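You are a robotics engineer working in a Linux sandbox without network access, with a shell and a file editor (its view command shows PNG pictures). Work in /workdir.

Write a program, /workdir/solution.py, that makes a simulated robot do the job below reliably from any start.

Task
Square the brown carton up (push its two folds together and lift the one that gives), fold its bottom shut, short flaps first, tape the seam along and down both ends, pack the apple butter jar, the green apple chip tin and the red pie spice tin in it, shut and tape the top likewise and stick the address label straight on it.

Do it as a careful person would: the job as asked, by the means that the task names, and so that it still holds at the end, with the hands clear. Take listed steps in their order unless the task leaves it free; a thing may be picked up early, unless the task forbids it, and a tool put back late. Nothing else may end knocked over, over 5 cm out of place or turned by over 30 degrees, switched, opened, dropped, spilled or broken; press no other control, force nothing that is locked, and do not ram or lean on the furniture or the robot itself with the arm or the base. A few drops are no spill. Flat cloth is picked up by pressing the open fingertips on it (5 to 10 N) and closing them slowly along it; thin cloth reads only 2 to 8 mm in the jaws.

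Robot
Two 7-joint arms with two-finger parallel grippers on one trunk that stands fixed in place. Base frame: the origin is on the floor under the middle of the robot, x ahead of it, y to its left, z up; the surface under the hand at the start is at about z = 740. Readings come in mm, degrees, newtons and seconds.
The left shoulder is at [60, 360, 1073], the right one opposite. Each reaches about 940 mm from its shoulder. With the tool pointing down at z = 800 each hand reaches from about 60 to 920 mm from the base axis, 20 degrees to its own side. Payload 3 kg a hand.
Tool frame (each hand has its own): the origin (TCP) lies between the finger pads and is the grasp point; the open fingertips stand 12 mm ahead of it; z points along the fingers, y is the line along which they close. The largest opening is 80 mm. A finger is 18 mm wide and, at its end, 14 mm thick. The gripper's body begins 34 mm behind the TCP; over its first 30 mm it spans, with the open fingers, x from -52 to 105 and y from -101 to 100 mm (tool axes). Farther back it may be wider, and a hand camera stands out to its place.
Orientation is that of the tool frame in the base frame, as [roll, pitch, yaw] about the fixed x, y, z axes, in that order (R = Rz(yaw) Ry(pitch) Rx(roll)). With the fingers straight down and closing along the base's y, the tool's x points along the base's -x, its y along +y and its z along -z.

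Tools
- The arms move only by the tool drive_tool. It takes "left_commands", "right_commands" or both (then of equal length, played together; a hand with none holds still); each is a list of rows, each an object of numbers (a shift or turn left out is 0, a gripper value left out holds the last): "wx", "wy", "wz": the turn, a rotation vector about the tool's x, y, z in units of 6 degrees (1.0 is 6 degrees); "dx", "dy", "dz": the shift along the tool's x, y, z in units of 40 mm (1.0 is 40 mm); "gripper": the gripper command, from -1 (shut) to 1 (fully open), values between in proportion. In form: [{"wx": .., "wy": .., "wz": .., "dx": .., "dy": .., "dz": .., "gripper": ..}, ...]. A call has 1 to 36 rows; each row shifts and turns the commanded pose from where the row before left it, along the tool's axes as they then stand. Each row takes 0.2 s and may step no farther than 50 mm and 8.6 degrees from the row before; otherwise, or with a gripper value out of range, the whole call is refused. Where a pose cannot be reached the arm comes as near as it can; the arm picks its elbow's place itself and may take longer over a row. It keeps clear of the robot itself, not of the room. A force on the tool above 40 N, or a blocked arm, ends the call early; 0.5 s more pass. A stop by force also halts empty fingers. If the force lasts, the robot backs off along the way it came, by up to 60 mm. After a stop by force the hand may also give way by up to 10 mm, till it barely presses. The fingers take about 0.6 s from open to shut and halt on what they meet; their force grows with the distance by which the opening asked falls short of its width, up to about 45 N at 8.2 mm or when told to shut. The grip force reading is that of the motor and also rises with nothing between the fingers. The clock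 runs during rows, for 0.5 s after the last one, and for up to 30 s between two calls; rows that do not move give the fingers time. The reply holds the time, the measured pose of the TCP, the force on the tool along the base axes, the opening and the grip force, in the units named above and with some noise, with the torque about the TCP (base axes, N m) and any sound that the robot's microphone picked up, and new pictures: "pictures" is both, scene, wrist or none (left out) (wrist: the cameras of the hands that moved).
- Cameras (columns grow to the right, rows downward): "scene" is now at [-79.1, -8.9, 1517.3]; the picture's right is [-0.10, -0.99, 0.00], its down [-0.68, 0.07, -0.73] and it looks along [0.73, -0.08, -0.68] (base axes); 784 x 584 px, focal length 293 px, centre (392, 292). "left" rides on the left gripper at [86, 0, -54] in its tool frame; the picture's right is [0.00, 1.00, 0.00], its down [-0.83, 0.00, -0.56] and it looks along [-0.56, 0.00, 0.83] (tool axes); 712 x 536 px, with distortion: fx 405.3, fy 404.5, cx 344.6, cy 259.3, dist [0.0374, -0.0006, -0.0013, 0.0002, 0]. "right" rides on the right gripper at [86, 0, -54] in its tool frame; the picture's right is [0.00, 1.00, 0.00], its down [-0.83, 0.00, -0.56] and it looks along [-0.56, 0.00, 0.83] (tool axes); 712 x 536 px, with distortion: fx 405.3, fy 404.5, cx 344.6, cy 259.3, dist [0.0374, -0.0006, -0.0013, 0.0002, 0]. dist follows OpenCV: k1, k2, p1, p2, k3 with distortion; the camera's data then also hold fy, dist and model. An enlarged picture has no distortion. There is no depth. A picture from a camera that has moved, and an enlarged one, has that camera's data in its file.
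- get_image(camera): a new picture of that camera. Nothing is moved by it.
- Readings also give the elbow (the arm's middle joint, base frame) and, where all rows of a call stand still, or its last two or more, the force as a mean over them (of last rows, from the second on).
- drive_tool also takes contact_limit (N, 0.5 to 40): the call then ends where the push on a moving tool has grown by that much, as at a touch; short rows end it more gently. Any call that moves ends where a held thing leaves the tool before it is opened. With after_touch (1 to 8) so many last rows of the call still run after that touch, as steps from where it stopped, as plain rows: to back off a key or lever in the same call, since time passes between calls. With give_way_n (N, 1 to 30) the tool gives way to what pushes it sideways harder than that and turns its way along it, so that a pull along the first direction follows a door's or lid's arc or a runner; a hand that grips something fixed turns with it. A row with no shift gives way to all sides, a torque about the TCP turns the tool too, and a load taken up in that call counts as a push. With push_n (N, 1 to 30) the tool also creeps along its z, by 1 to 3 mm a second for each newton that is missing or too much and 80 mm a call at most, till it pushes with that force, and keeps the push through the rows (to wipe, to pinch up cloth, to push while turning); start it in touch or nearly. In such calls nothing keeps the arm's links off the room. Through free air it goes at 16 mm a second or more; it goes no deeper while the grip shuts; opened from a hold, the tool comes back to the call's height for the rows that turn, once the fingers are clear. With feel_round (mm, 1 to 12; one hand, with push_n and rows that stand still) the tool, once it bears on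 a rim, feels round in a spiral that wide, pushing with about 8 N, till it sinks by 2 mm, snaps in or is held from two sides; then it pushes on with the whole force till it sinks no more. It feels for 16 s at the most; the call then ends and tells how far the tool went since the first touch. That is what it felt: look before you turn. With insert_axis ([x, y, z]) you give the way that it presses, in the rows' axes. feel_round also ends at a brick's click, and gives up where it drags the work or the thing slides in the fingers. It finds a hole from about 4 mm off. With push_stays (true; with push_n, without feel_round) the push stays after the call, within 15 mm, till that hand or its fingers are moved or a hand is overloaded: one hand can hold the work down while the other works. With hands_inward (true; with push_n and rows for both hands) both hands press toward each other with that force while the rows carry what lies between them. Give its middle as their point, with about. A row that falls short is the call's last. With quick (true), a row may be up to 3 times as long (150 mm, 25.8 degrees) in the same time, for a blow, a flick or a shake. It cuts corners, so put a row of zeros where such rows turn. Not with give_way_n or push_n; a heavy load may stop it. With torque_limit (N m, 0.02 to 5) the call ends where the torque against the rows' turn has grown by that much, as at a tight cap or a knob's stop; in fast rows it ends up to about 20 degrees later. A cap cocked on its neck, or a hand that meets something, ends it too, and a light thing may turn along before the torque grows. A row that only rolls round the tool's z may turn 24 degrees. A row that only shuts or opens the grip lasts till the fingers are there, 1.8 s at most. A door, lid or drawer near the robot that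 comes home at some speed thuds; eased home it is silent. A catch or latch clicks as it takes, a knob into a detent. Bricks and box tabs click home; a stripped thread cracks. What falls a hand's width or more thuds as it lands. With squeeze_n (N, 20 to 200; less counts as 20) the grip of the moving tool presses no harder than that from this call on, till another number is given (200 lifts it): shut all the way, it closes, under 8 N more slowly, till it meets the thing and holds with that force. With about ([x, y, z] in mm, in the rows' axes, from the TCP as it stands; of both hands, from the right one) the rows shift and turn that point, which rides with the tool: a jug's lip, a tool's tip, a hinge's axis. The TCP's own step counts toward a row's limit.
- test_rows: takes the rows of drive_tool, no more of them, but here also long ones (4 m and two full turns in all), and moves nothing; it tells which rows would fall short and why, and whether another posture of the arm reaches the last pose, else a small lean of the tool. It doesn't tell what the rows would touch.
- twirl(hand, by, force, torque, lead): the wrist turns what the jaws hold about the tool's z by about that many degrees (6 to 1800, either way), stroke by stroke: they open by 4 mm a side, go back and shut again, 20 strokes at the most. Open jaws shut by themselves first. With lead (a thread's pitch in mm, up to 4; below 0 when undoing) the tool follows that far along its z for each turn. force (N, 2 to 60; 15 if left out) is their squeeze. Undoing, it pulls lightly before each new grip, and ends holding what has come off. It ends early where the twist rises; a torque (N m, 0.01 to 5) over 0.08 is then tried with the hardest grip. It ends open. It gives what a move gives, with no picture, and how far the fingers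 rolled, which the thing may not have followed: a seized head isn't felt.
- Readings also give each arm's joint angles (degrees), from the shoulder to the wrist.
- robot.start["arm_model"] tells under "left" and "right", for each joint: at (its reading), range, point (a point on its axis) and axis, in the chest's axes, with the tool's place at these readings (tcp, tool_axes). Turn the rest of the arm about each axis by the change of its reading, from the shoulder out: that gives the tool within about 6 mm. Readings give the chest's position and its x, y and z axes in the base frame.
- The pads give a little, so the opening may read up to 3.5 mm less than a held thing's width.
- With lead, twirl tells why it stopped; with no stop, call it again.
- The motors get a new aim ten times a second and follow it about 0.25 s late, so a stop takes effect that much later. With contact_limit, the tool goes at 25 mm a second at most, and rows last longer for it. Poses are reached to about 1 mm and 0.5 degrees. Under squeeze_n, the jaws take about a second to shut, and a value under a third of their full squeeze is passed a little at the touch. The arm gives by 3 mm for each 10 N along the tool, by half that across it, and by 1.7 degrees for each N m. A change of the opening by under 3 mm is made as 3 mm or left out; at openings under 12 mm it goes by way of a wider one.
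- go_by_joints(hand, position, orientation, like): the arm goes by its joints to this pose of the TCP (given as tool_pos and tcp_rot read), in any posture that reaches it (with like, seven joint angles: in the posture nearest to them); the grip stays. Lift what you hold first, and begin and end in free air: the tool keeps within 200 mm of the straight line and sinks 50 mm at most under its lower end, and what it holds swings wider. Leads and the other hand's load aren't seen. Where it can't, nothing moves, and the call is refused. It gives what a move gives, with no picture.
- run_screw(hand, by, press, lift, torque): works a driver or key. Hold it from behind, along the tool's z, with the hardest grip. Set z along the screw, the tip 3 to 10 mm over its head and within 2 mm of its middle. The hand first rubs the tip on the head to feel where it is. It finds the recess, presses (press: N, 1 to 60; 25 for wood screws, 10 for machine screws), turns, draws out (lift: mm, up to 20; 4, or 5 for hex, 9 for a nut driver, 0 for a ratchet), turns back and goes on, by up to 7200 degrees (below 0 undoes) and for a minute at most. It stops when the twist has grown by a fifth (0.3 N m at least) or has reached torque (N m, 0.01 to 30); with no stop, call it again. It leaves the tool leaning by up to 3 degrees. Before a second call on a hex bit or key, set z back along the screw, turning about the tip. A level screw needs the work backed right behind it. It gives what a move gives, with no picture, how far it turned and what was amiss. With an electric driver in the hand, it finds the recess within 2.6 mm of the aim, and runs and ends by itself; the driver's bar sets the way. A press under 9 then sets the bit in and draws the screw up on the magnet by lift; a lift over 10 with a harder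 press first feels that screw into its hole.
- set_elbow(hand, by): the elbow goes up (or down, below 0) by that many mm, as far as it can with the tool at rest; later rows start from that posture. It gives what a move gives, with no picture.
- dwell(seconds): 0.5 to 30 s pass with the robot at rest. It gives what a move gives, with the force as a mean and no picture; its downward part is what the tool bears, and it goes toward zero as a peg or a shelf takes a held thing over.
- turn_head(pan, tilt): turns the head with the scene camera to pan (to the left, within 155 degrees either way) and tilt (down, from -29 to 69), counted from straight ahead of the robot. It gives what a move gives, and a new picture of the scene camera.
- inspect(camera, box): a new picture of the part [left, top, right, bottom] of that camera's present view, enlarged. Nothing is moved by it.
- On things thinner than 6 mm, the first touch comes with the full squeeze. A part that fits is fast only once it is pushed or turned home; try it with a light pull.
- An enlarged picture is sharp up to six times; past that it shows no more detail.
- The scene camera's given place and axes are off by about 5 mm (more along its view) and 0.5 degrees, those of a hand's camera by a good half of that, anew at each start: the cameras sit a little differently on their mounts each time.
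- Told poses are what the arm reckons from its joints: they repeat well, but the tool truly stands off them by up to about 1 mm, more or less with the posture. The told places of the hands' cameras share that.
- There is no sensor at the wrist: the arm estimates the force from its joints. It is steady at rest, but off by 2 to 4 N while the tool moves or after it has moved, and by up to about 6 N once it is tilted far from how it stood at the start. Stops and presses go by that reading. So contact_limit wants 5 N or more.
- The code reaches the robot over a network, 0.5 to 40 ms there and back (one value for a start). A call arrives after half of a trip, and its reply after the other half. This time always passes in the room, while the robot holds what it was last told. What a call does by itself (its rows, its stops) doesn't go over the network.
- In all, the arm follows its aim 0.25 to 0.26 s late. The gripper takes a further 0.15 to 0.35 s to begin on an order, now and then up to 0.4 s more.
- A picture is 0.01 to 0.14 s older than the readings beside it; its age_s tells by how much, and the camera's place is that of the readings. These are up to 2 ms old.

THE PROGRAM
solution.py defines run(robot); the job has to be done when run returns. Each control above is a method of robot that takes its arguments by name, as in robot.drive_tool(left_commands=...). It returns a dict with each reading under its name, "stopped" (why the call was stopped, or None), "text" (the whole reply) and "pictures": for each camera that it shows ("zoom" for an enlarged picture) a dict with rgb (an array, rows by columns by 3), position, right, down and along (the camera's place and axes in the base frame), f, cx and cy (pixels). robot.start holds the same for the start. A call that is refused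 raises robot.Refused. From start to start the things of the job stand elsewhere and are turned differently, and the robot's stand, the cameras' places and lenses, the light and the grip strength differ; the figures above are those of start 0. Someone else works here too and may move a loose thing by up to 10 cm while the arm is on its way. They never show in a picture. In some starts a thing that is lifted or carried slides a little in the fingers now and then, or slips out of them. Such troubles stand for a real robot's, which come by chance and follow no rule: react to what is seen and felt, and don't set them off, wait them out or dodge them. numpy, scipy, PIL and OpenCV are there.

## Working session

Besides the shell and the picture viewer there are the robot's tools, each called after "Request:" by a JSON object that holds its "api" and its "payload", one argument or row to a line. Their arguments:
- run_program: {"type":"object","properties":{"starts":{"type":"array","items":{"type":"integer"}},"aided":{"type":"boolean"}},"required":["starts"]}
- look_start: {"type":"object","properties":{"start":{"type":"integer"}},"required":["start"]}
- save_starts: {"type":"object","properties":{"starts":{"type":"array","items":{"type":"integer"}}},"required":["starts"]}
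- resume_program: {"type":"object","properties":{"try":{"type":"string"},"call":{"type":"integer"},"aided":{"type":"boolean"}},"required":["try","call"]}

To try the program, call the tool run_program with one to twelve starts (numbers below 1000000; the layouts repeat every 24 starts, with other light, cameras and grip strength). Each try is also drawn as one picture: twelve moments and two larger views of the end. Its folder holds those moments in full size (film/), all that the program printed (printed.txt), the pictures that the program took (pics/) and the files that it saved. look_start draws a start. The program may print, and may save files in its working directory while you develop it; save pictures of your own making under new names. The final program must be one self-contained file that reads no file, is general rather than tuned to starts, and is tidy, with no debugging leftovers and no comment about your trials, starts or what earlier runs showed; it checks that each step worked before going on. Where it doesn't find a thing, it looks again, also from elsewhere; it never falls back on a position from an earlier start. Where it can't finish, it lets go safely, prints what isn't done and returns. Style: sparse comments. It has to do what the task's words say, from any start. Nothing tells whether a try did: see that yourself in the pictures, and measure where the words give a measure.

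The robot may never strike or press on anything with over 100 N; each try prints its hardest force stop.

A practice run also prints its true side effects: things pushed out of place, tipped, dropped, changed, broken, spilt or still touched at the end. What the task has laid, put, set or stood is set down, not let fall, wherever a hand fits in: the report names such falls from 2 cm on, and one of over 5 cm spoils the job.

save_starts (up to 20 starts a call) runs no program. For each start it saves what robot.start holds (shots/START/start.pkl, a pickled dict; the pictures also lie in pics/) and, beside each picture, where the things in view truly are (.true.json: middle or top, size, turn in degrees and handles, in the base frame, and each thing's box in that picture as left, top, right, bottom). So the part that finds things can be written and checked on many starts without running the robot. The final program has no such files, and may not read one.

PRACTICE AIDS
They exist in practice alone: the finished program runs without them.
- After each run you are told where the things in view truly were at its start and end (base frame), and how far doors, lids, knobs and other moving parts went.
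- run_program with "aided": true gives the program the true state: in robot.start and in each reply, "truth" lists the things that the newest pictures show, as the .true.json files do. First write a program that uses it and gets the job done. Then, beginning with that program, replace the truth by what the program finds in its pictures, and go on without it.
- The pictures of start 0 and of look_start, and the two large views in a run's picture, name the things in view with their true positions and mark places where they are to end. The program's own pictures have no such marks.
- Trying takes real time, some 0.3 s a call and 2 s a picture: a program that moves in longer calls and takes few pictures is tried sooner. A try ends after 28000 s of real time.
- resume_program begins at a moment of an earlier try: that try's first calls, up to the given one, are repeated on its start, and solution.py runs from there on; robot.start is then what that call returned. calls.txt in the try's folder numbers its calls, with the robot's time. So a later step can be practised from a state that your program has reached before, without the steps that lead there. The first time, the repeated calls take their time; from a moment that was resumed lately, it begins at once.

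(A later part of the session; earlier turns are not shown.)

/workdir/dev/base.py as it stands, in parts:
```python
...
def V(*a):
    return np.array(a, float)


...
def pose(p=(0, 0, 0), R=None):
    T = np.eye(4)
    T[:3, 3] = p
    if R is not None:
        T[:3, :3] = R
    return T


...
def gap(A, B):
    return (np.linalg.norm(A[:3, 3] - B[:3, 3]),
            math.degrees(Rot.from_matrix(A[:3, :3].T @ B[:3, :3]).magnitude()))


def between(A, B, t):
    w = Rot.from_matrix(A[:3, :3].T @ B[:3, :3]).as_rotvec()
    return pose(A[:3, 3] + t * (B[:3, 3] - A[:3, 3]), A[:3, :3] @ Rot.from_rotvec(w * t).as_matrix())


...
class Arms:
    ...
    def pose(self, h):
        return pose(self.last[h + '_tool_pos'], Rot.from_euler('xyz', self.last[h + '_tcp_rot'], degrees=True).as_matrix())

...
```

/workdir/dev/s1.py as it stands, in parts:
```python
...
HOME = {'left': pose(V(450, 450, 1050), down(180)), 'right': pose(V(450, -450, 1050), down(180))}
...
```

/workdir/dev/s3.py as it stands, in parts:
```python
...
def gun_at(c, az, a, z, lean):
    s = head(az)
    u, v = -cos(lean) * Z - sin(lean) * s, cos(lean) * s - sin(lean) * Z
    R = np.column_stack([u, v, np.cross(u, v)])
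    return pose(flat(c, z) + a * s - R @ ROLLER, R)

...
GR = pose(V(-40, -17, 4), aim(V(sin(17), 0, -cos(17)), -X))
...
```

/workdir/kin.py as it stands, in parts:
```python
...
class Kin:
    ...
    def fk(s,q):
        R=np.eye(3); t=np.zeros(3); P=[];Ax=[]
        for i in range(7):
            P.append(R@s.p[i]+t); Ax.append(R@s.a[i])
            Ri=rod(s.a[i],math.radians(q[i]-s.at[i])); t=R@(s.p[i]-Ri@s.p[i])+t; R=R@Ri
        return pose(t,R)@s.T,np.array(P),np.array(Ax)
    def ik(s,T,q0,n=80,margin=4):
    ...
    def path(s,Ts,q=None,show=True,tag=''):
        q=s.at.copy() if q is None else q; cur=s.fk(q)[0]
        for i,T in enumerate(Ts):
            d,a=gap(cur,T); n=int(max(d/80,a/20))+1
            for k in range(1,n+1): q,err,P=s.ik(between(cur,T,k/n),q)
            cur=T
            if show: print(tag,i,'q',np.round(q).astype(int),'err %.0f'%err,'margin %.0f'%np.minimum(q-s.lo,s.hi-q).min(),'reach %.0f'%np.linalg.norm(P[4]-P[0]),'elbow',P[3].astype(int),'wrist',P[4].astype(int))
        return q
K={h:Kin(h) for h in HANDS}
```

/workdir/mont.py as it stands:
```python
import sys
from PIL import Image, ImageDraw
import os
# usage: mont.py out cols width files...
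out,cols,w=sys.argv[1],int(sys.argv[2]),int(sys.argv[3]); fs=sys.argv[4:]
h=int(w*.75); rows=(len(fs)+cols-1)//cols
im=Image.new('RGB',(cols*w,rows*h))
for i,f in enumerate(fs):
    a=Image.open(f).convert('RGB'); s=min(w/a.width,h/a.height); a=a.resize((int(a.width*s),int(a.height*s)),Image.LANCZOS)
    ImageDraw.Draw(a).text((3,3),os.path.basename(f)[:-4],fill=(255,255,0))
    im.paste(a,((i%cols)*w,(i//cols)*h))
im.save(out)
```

Request:
{"api": "resume_program", "payload": {
  "try": "034_start3",
  "call": 329,
  "aided": true
}}

```text
start 3: the program ran to its end; ended at 626 s after 39 calls; force stops 0; side effects: none; picture: runs/037_start3/film.png
truly, at the start (base frame, mm): brown carton middle [680.0, 110.0, 742.0], turned -90.0 degrees; apple butter jar middle [656.0, 328.0, 773.0], turned -22.0 degrees; brown carton inside top [635.0, 110.0, 813.0], turned -90.0 degrees; green apple chip tin middle [789.0, 412.0, 775.0], turned -95.0 degrees; red pie spice tin middle [800.0, 318.0, 767.0], turned -48.0 degrees; address label middle [600.0, -240.0, 815.0], turned -90.0 degrees; label feeder middle [626.0, -240.0, 777.0], turned -90.0 degrees; brown carton right bottom flap middle [598.0, -60.0, 744.0], turned to -0.0 degrees (shut 90.0, open 0.0); brown carton back bottom flap middle [594.0, -30.0, 751.0], turned to 0.0 degrees (shut 90.0, open 0.0); brown carton right wall middle [680.0, -60.0, 744.0], turned to 2.0 degrees (shut 90.0, open 0.0); brown carton back wall middle [680.0, -30.0, 751.0], turned to 178.0 degrees (shut 90.0, open 0.0); brown carton right top flap middle [762.0, -60.0, 744.0], turned to -0.0 degrees (shut 90.0, open 0.0); brown carton back top flap middle [766.0, -30.0, 751.0], turned to 0.0 degrees (shut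 90.0, open 0.0); red tape gun middle [729.0, -376.0, 769.0], turned 10.0 degrees; brown carton front bottom flap middle [594.0, 110.0, 742.0], turned to 0.0 degrees (shut 90.0, open 0.0); brown carton left bottom flap middle [598.0, 140.0, 748.0], turned to 0.0 degrees (shut 90.0, open 0.0)
truly, at the end (base frame, mm): brown carton middle [588.0, 26.0, 792.0], turned 162.0 degrees; apple butter jar middle [667.0, 71.0, 780.0], turned -21.0 degrees; green apple chip tin middle [804.0, 409.0, 775.0], turned -96.0 degrees; red pie spice tin middle [613.0, 89.0, 771.0], turned -47.0 degrees; address label middle [600.0, -240.0, 815.0], turned -90.0 degrees; label feeder middle [626.0, -240.0, 777.0], turned -90.0 degrees; brown carton right top flap middle [547.0, 114.0, 839.0], turned to 90.0 degrees (shut 90.0, open 0.0); brown carton back top flap middle [621.0, 128.0, 843.0], turned to 90.3 degrees (shut 90.0, open 0.0); brown carton right wall middle [513.0, 125.0, 792.0], turned to 89.9 degrees (shut 90.0, open 0.0); red tape gun middle [743.0, -428.0, 769.0], turned 10.0 degrees; brown carton back wall middle [632.0, 162.0, 792.0], turned to 90.1 degrees (shut 90.0, open 0.0)
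truly, parts that move: brown carton right bottom flap turns from 90 (shut) to 0 (open) degrees: -0 at the start, -0 to -0 on the way, -0 at the end; brown carton back bottom flap turns from 90 (shut) to 0 (open) degrees: 0 at the start, 0 to 0 on the way, 0 at the end; brown carton right wall turns from 90 (shut) to 0 (open) degrees: 2 at the start, 2 to 90 on the way, 89.9 at the end; brown carton back wall turns from 90 (shut) to 0 (open) degrees: 178 at the start, 90 to 178 on the way, 90.1 at the end; brown carton right top flap turns from 90 (shut) to 0 (open) degrees: -0 at the start, -0 to 107.5 on the way, 90 at the end; brown carton back top flap turns from 90 (shut) to 0 (open) degrees: 0 at the start, -48.3 to 90.3 on the way, 90.3 at the end; brown carton front bottom flap turns from 90 (shut) to 0 (open) degrees: 0 at the start, 0 to 90.2 on the way, 90 at the end; brown carton left bottom flap turns from 90 (shut) to 0 (open) degrees: 0 at the start, 0 to 89.8 on the way, 89.7 at the end
,-2.4,-2.5 o22 g30
     back T=90.0 front T=90.0 left T=89.7 right T=89.7 ([574.0, 30.0, 792.0], 162.0, 90)
{'name': 'red tape gun', 'centre': [807.0, 29.0, 913.0], 'size': [307.0, 125.0, 58.0], 'yaw': 162.0, 'tilt': 90, 'foot_top_z': [748.0, 1077.0], 'handles': [[814.0, 27.0, 1007.0]]} [806.9  29.2 913.6]
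[574.8] wall |l p526.7,121.3,857.1 F-2.1,1.6,12.2 o69 g0 |r p778.1,34.3,956.7 F4.1,-3.3,-4.9 o22 g30
[580.8] top |l p526.7,121.3,856.9 F-1.8,1.5,11.8 o70 g0 |r p689.9,63.0,1022.5 F0.7,-2.5,0.5 o22 g30 heard: rip, rip
[588.5] side hold |l p620.0,142.8,859.0 F-5.4,1.3,15.6 o60 g0 |r p690.4,63.4,1022.8 F0.7,-1.4,-0.4 o22 g30
[293.0, 312.8, 1297.2]
   !! text: right hand out of reach, approached as far as the arm can: row 17 (row 17: joint 5 at its end (1 is at the shoulder); short by 8.0 mm and 2.0 degrees)
[596.3] corner |l p620.7,142.6,859.1 F-3.6,0.1,15.1 o60 g0 |r p427.7,149.5,1021.9 F1.7,-1.6,-4.6 o22 g30 right hand out of reach, approached as far as the arm can: row 17 (row 17: joint 5 at its end (1 is at the shoulder); short by 8.0 mm and 2.0 degrees)
   !! text: right hand out of reach, approached as far as the arm can: row 4 (row 4: joint 5 at its end (1 is at the shoulder); short by 5.0 mm and 1.0 degrees)
[599.2] down |l p621.0,142.7,859.1 F-0.8,-1.6,13.3 o60 g0 |r p413.4,154.5,1000.9 F-1.7,-1.7,-3.2 o22 g30 right hand out of reach, approached as far as the arm can: row 4 (row 4: joint 5 at its end (1 is at the shoulder); short by 5.0 mm and 1.0 degrees) heard: rip
[132.7, 39.3, -78.1, 133.1, 163.6, 45.5, 11.9]
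   !! text: right hand out of reach, approached as far as the arm can: row 1 (row 1: joint 5 at its end (1 is at the shoulder); short by 28.0 mm and 0.0 degrees)
[600.0] cut |l p621.0,142.7,859.1 F-1.8,-1.1,14.2 o60 g0 |r p413.8,153.9,997.7 F-1.4,-1.0,-4.6 o22 g30 right hand out of reach, approached as far as the arm can: row 1 (row 1: joint 5 at its end (1 is at the shoulder); short by 28.0 mm and 0.0 degrees)
   !! text: right hand out of reach, approached as far as the arm can: row 1 (row 1: joint 5 at its end (1 is at the shoulder); short by 12.0 mm and 0.0 degrees)
[600.7] off |l p621.0,142.7,859.1 F-1.1,-1.4,13.4 o60 g0 |r p414.1,154.3,995.7 F-1.2,-1.4,-3.0 o22 g30 right hand out of reach, approached as far as the arm can: row 1 (row 1: joint 5 at its end (1 is at the shoulder); short by 12.0 mm and 0.0 degrees)
[616.6] down |r p706.4,-450.1,778.9 F1.2,-0.2,-2.5 o22 g30
     back T=90.3 right T=90.0 ([588.0, 26.0, 792.0], 162.0, 90)
```

```bash
cd /workdir; cut -c1-230 runs/037_start3/printed.txt | head -12; python3 mont.py v/a.png 3 600 runs/037_start3/q0.png $(ls runs/037_start3/pics/*right.png | tail -2) runs/036_start0/pics/018_right.png $(ls runs/036_start9/pics/*right.png | tail -1) runs/037_start3/film/08*
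```

```text
[551.3] at gun |r p691.1,-399.6,781.7 F0.0,-1.8,0.9 o50 g0
[555.0] slid |r p699.3,-449.2,782.1 F0.7,-4.0,0.8 o22 g30
[ 740.7 -424.2  769. ]
[559.7] at gun |r p704.7,-447.7,773.0 F0.5,-0.8,0.1 o50 g0
     back T=90.0 front T=90.0 left T=89.7 right T=89.7 ([574.0, 30.0, 792.0], 162.0, 90)
[-0.07, 0.06, -0.1] {'name': 'red tape gun', 'centre': [742.0, -423.0, 769.0], 'size': [307.0, 125.0, 58.0], 'yaw': 10.0, 'tilt': 0, 'foot_top_z': [740.0, 798.0], 'handles': [[653.0, -457.0, 769.0]]}
[561.0] gripped |r p704.3,-447.9,773.2 F-0.6,-2.2,1.3 o22 g30
[563.5] lifted |r p704.7,-447.8,892.6 F0.2,-0.9,-2.8 o22 g30
     back T=90.0 front T=90.0 left T=89.7 right T=89.7 ([574.0, 30.0, 792.0], 162.0, 90)
{'name': 'red tape gun', 'centre': [742.0, -424.0, 889.0], 'size': [307.0, 125.0, 58.0], 'yaw': 10.0, 'tilt': 0, 'foot_top_z': [859.0, 918.0], 'handles': [[653.0, -457.0, 888.0]]} [ 741.2 -424.2  888.6]
     back T=90.0 front T=90.0 left T=89.7 right T=89.7 ([574.0, 30.0, 792.0], 162.0, 90)
[572.8] beside |r p799.9,27.2,956.6 F0.8,-2.4,-2.5 o22 g30
```

View /workdir/v/a.png

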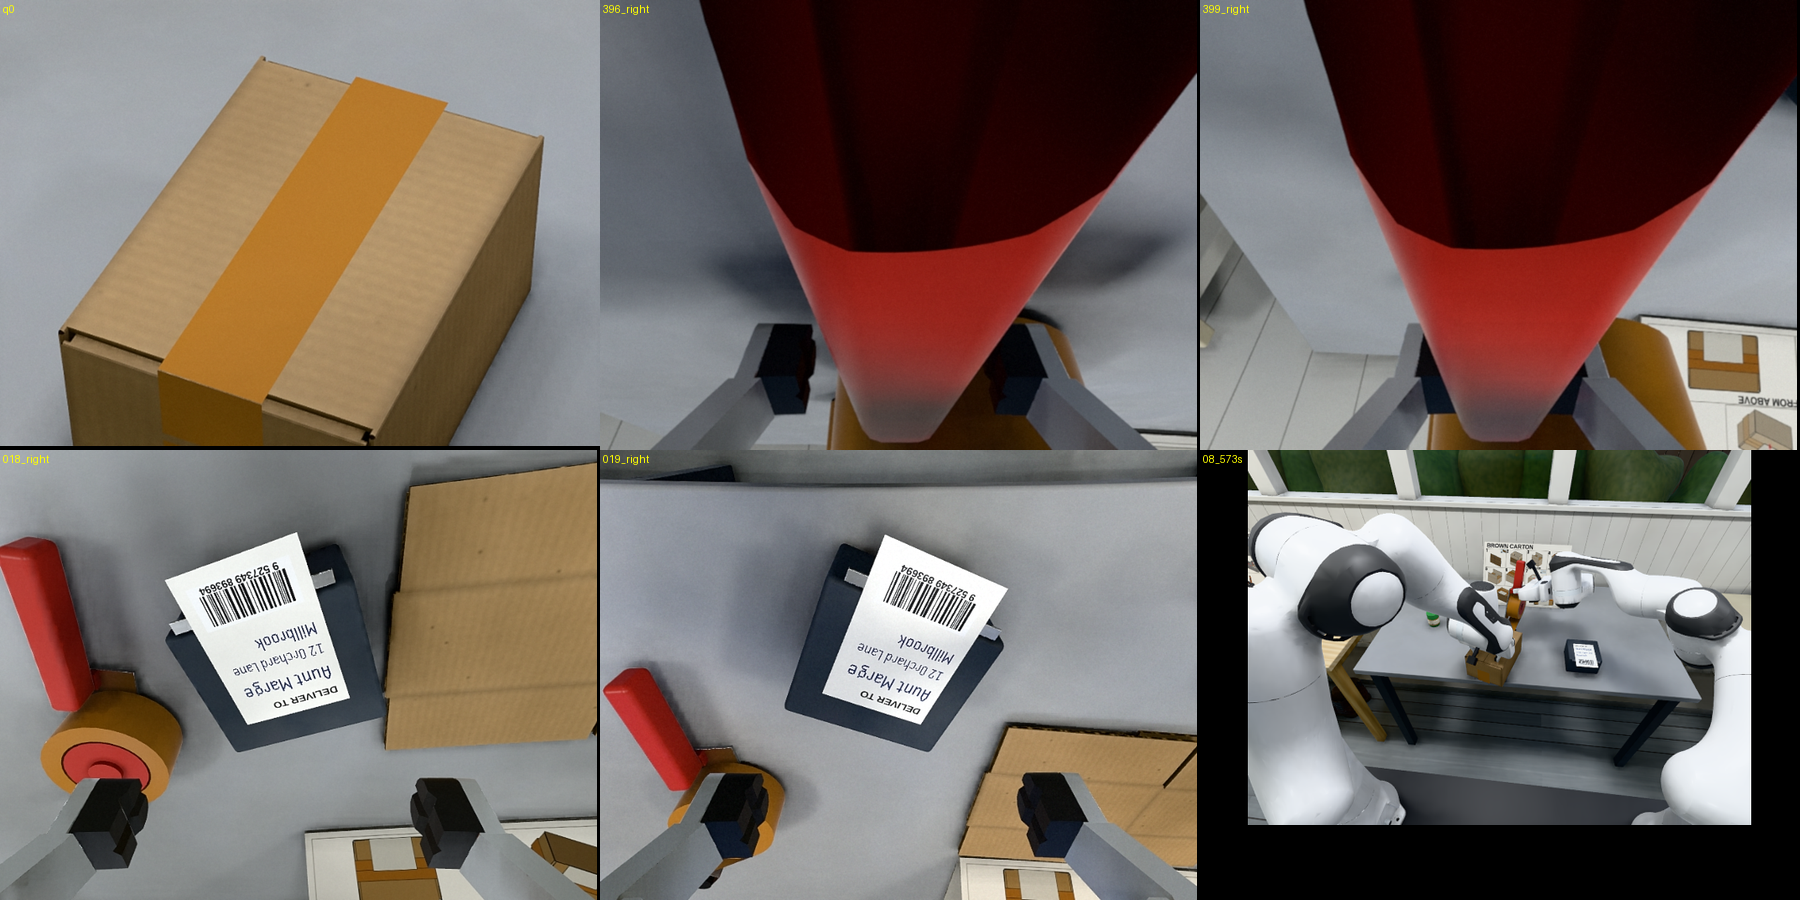

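```bash
cd /workdir
cat > t3.py <<'EOF'
import sys; sys.path.insert(0,'/workdir')
from kin import *
exec(open('dev/s1.py').read()); exec(open('dev/s3.py').read())
LIKE = {'left': [-1, -25, -12, 147, -6, 58, -8], 'right': [-4, -25, -9, 147, -5, 57, -9]}
def run(h,Ts,q=None):
    k=K[h]; q=V(*LIKE[h]) if q is None else q; cur=k.fk(q)[0]; out=[]
    for T in Ts:
        d,a=gap(cur,T); n=int(max(d/100,a/25))+1
        for i in range(1,n+1): q,err,P=k.ik(between(cur,T,i/n),q,n=30)
        cur=T; out.append((q.copy(),err,np.linalg.norm(P[4]-P[0]),P[3]))
    return out
if __name__=='__main__':
  for x in (590,660):
    for az in (-5,-15,-30,-50,-70):
        for y in (-20,50,120,200):
            c=V(x,y,740); s=''
            for top in (915,846):
                def P(a,z,l=15): return gun_at(c,az,a,z,l)@GR
                o=run('right',[pose(V(620,-450,1100),GR[:3,:3]),P(130,top+65),P(125,top-55),P(104,top+10),P(-100,top+10),P(-110,top+5,-25),P(-112,top-73,-58)])
                s+=' | reach %3.0f q5 %4.0f %4.0f %4.0f q6 %3.0f %3.0f %3.0f err %2.0f'%(max(v[2] for v in o),o[2][0][4],o[4][0][4],o[6][0][4],o[2][0][5],o[4][0][5],o[6][0][5],max(v[1] for v in o))
            print(x,az,y,s,flush=True)
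EOF
python3 t3.py
```

```text
590 -5 -20  | reach 680 q5   81   89  148 q6  72  64  60 err  0 | reach 672 q5   80   92  148 q6  70  63  70 err  0
590 -5 50  | reach 693 q5   82   93  157 q6  68  58  56 err  0 | reach 686 q5   81   96  154 q6  65  56  61 err  0
590 -5 120  | reach 712 q5   84   96  160 q6  64  52  51 err 20 | reach 705 q5   81   99  158 q6  62  50  50 err  0
590 -5 200  | reach 719 q5   13   88  160 q6  51  36  45 err 57 | reach 717 q5   10   78  160 q6  45  23  43 err 28
590 -15 -20  | reach 642 q5   86   99  160 q6  63  54  56 err 61 | reach 635 q5   87  103  158 q6  62  54  51 err  0
590 -15 50  | reach 655 q5   87  103  160 q6  57  47  48 err 94 | reach 649 q5   88  107  160 q6  55  47  48 err 29
590 -15 120  | reach 674 q5   87  105  160 q6  52  39  49 err 140 | reach 668 q5   87  110  160 q6  50  39  48 err 53
590 -15 200  | reach 702 q5   88  106  160 q6  48  33  37 err 91 | reach 696 q5   86  111  160 q6  46  31  49 err 83
590 -30 -20  | reach 586 q5   98  117  160 q6  51  38  33 err 97 | reach 579 q5  101  123  160 q6  51  42  32 err 165
590 -30 50  | reach 600 q5  101  123  160 q6  44  31  26 err 72 | reach 594 q5  104  130  160 q6  45  34  25 err 117
590 -30 120  | reach 621 q5  102  127  160 q6  37  23  19 err 43 | reach 617 q5  105  135  160 q6  37  26  17 err 97
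590 -30 200  | reach 651 q5  100  131  160 q6  29  14   8 err 38 | reach 650 q5  104  140  160 q6  29  19   7 err 130
590 -50 -20  | reach 538 q5  123  154  160 q6  39  22   1 err  5 | reach 553 q5  128  158  160 q6  43  31  -0 err 79
590 -50 50  | reach 593 q5  130  152  137 q6  33  26  -8 err  0 | reach 613 q5  135  158  146 q6  37  38 -10 err 60
590 -50 120  | reach 665 q5  137  150  127 q6  27  25 -25 err  0 | reach 678 q5  143  159  125 q6  32  34 -28 err  0
590 -50 200  | reach 714 q5  144  149  111 q6  23  17 -29 err 78 | reach 714 q5  150  157  103 q6  29  24 -29 err 76
590 -70 -20  | reach 679 q5  157  153  157 q6  31  22 -29 err 63 | reach 691 q5  160  160  157 q6  41  28 -29 err 82
590 -70 50  | reach 718 q5  158  153  134 q6  41  13 -29 err 221 | reach 719 q5  160  160  130 q6  44  18 -29 err 208
590 -70 120  | reach 714 q5  160  151   99 q6  36   3 -29 err 230 | reach 711 q5  160  158   94 q6  42   8 -29 err 250
590 -70 200  | reach 711 q5  159  147   85 q6  27 -12 -29 err 308 | reach 712 q5  160  154   86 q6  32  -6 -29 err 304
660 -5 -20  | reach 719 q5   15   73  139 q6  68  53  61 err 32 | reach 719 q5   13   84   80 q6  69  95 100 err 908
660 -5 50  | reach 719 q5    9   75  146 q6  68  47  50 err 49 | reach 719 q5   11   72  144 q6  66  41  49 err 35
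660 -5 120  | reach 719 q5    4   71  153 q6  56  38  45 err 69 | reach 716 q5    5   60  -13 q6  50  28 -29 err 157
660 -5 200  | reach 719 q5    9   81  159 q6  54  42  43 err 148 | reach 719 q5    5   70  157 q6  47  31  42 err 92
660 -15 -20  | reach 702 q5   84   94  159 q6  67  56  54 err  0 | reach 695 q5   82   97  156 q6  64  55  58 err  0
660 -15 50  | reach 713 q5   87   98  160 q6  63  50  49 err 42 | reach 706 q5   83  101  160 q6  60  48  46 err  9
660 -15 120  | reach 718 q5   75   97  160 q6  56  41  45 err 79 | reach 719 q5   74  102  160 q6  56  41  43 err 43
660 -15 200  | reach 719 q5    5   81  160 q6  42  22  40 err 110 | reach 717 q5   11   67   -8 q6  37  10 -29 err 274
660 -30 -20  | reach 645 q5   93  110  160 q6  51  38  41 err 113 | reach 639 q5   94  116  160 q6  50  40  54 err 55
660 -30 50  | reach 657 q5   93  114  160 q6  45  31  32 err 72 | reach 652 q5   95  120  160 q6  44  32  31 err 127
660 -30 120  | reach 675 q5   93  115  160 q6  39  23  24 err 60 | reach 671 q5   94  123  160 q6  38  23  22 err 117
660 -30 200  | reach 700 q5   93  114  160 q6  35  16  13 err 45 | reach 698 q5   91  123  160 q6  32  15  11 err 127
660 -50 -20  | reach 577 q5  116  144  160 q6  36  21   6 err 24 | reach 574 q5  121  150  160 q6  38  29   5 err 103
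660 -50 50  | reach 620 q5  121  148  147 q6  29  20  -4 err  3 | reach 638 q5  127  154  160 q6  31  29  -7 err 91
660 -50 120  | reach 683 q5  126  147  124 q6  22  19 -23 err  0 | reach 697 q5  132  155  120 q6  25  30 -27 err  0
660 -50 200  | reach 719 q5  130  144  106 q6  15  11 -29 err 84 | reach 719 q5  137  154  103 q6  18  21 -29 err 89
660 -70 -20  | reach 705 q5  151  152  155 q6  31  22 -29 err 77 | reach 713 q5  156  160  152 q6  39  28 -29 err 105
660 -70 50  | reach 713 q5  155  151  113 q6  37  13 -29 err 129 | reach 712 q5  160  159  102 q6  40  18 -29 err 163
660 -70 120  | reach 718 q5  157  149  102 q6  33   2 -29 err 242 | reach 714 q5  160  156   88 q6  38   7 -29 err 234
660 -70 200  | reach 718 q5  157  141   98 q6  24 -16 -29 err 290 | reach 711 q5  160  150   84 q6  30  -9 -29 err 292
```

```bash
cd /workdir; ls; ls dev; wc -l dev/*.py; cat dev/base.py
```

```text
__pycache__
dev
kin.py
mont.py
pics
runs
shots
solution.py
start0
t1.py
t2.py
t3.py
tools.py
v
base.py
dbg.py
e1.py
e2.py
e3.py
e4.py
mk.sh
r.py
r_full.py
s1.py
s2.py
s3.py
survey.py
  137 dev/base.py
   56 dev/dbg.py
   15 dev/e1.py
   31 dev/e2.py
   15 dev/e3.py
   25 dev/e4.py
   16 dev/r.py
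   14 dev/r_full.py
   93 dev/s1.py
   72 dev/s2.py
  127 dev/s3.py
   24 dev/survey.py
  625 total
import math
import numpy as np
import cv2
from scipy.spatial.transform import Rotation as Rot

X, Y, Z = np.eye(3)
HANDS = ('left', 'right')
GIVE = 0.45


def V(*a):
    return np.array(a, float)


def unit(v):
    v = np.asarray(v, float)
    return v / np.linalg.norm(v)


def rot(axis, deg):
    return Rot.from_rotvec(unit(axis) * math.radians(deg)).as_matrix()


def pose(p=(0, 0, 0), R=None):
    T = np.eye(4)
    T[:3, 3] = p
    if R is not None:
        T[:3, :3] = R
    return T


def inv(T):
    return pose(-T[:3, :3].T @ T[:3, 3], T[:3, :3].T)


def at(T, p):
    return np.asarray(p, float) @ T[:3, :3].T + T[:3, 3]


def shifted(T, d):
    return pose(T[:3, 3] + d, T[:3, :3])


def turned(T, point, axis, deg):
    R = rot(axis, deg)
    return pose(point + R @ (T[:3, 3] - point), R @ T[:3, :3])


def aim(z, x):
    """Tool axes with the fingers along z and the camera side as near to x as can be."""
    z = unit(z)
    x = unit(x - np.dot(x, z) * z)
    return np.column_stack([x, np.cross(z, x), z])


def gap(A, B):
    return (np.linalg.norm(A[:3, 3] - B[:3, 3]),
            math.degrees(Rot.from_matrix(A[:3, :3].T @ B[:3, :3]).magnitude()))


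def between(A, B, t):
    w = Rot.from_matrix(A[:3, :3].T @ B[:3, :3]).as_rotvec()
    return pose(A[:3, 3] + t * (B[:3, 3] - A[:3, 3]), A[:3, :3] @ Rot.from_rotvec(w * t).as_matrix())


def jaw(mm):
    return float(np.clip(mm / 40 - 1, -1, 1))


class Arms:
    def __init__(self, robot):
        self.robot = robot
        self.last = robot.start
        self.aimed = {h: self.pose(h) for h in HANDS}

    def pose(self, h):
        return pose(self.last[h + '_tool_pos'], Rot.from_euler('xyz', self.last[h + '_tcp_rot'], degrees=True).as_matrix())

    def force(self, h):
        return V(*self.last[h + '_force'])

    def opening(self, h):
        return self.last[h + '_opening']

    def joints(self, h):
        return V(*self.last[h + '_joint angles'])

    def call(self, name, **kw):
        self.last = getattr(self.robot, name)(**kw)
        return self.last

    def move(self, left=None, right=None, step=40, turn=8, grip=None, wait=0, **kw):
        """Takes one or both hands through lists of poses, together."""
        ways = {h: [w] if isinstance(w, np.ndarray) else list(w) for h, w in zip(HANDS, (left, right)) if w is not None}
        grip = grip or {}
        for h in grip:
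            ways.setdefault(h, [])
        legs = max(len(w) for w in ways.values())
        now = {h: self.aimed[h] for h in ways}
        rows = {h: [] for h in ways}
        for i in range(legs):
            goal = {h: w[i] if i < len(w) else now[h] for h, w in ways.items()}
            n = max(max(d / step, a / turn) for d, a in (gap(now[h], goal[h]) for h in ways))
            n = max(1, math.ceil(n - 1e-6))
            for h in ways:
                prev = now[h]
                for k in range(1, n + 1):
                    nxt = between(now[h], goal[h], k / n)
                    D = inv(prev) @ nxt
                    w = Rot.from_matrix(D[:3, :3]).as_rotvec(degrees=True) / 6
                    rows[h].append(dict(zip(('dx', 'dy', 'dz', 'wx', 'wy', 'wz'), map(float, [*D[:3, 3] / 40, *w]))))
                    prev = nxt
                now[h] = goal[h]
        for h in ways:
            rows[h] += [{'dx': 0.0} for _ in range(max(wait, 0 if legs else 1))]
            if h in grip:
                rows[h][0]['gripper'] = jaw(grip[h])
        total = len(next(iter(rows.values())))
        for i in range(0, total, 36):
            r = self.call('drive_tool', **{h + '_commands': rows[h][i:i + 36] for h in ways}, **kw)
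            short = 'out of reach' in r['text']
            if r['stopped'] or short:
                break
        for h in ways:
            self.aimed[h] = self.pose(h) if r['stopped'] or short else now[h]
            if 'push_n' in kw and not r['stopped']:
                along = now[h][:3, 2]
                depth = (self.pose(h)[:3, 3] - now[h][:3, 3]) @ along + GIVE * kw['push_n']
                self.aimed[h] = shifted(now[h], depth * along)
        return r

    def sync(self, *hands):
        for h in hands or HANDS:
            self.aimed[h] = self.pose(h)

    def go(self, h, way, grip=None, **kw):
        return self.move(**{h: way}, grip=None if grip is None else {h: grip}, **kw)
```

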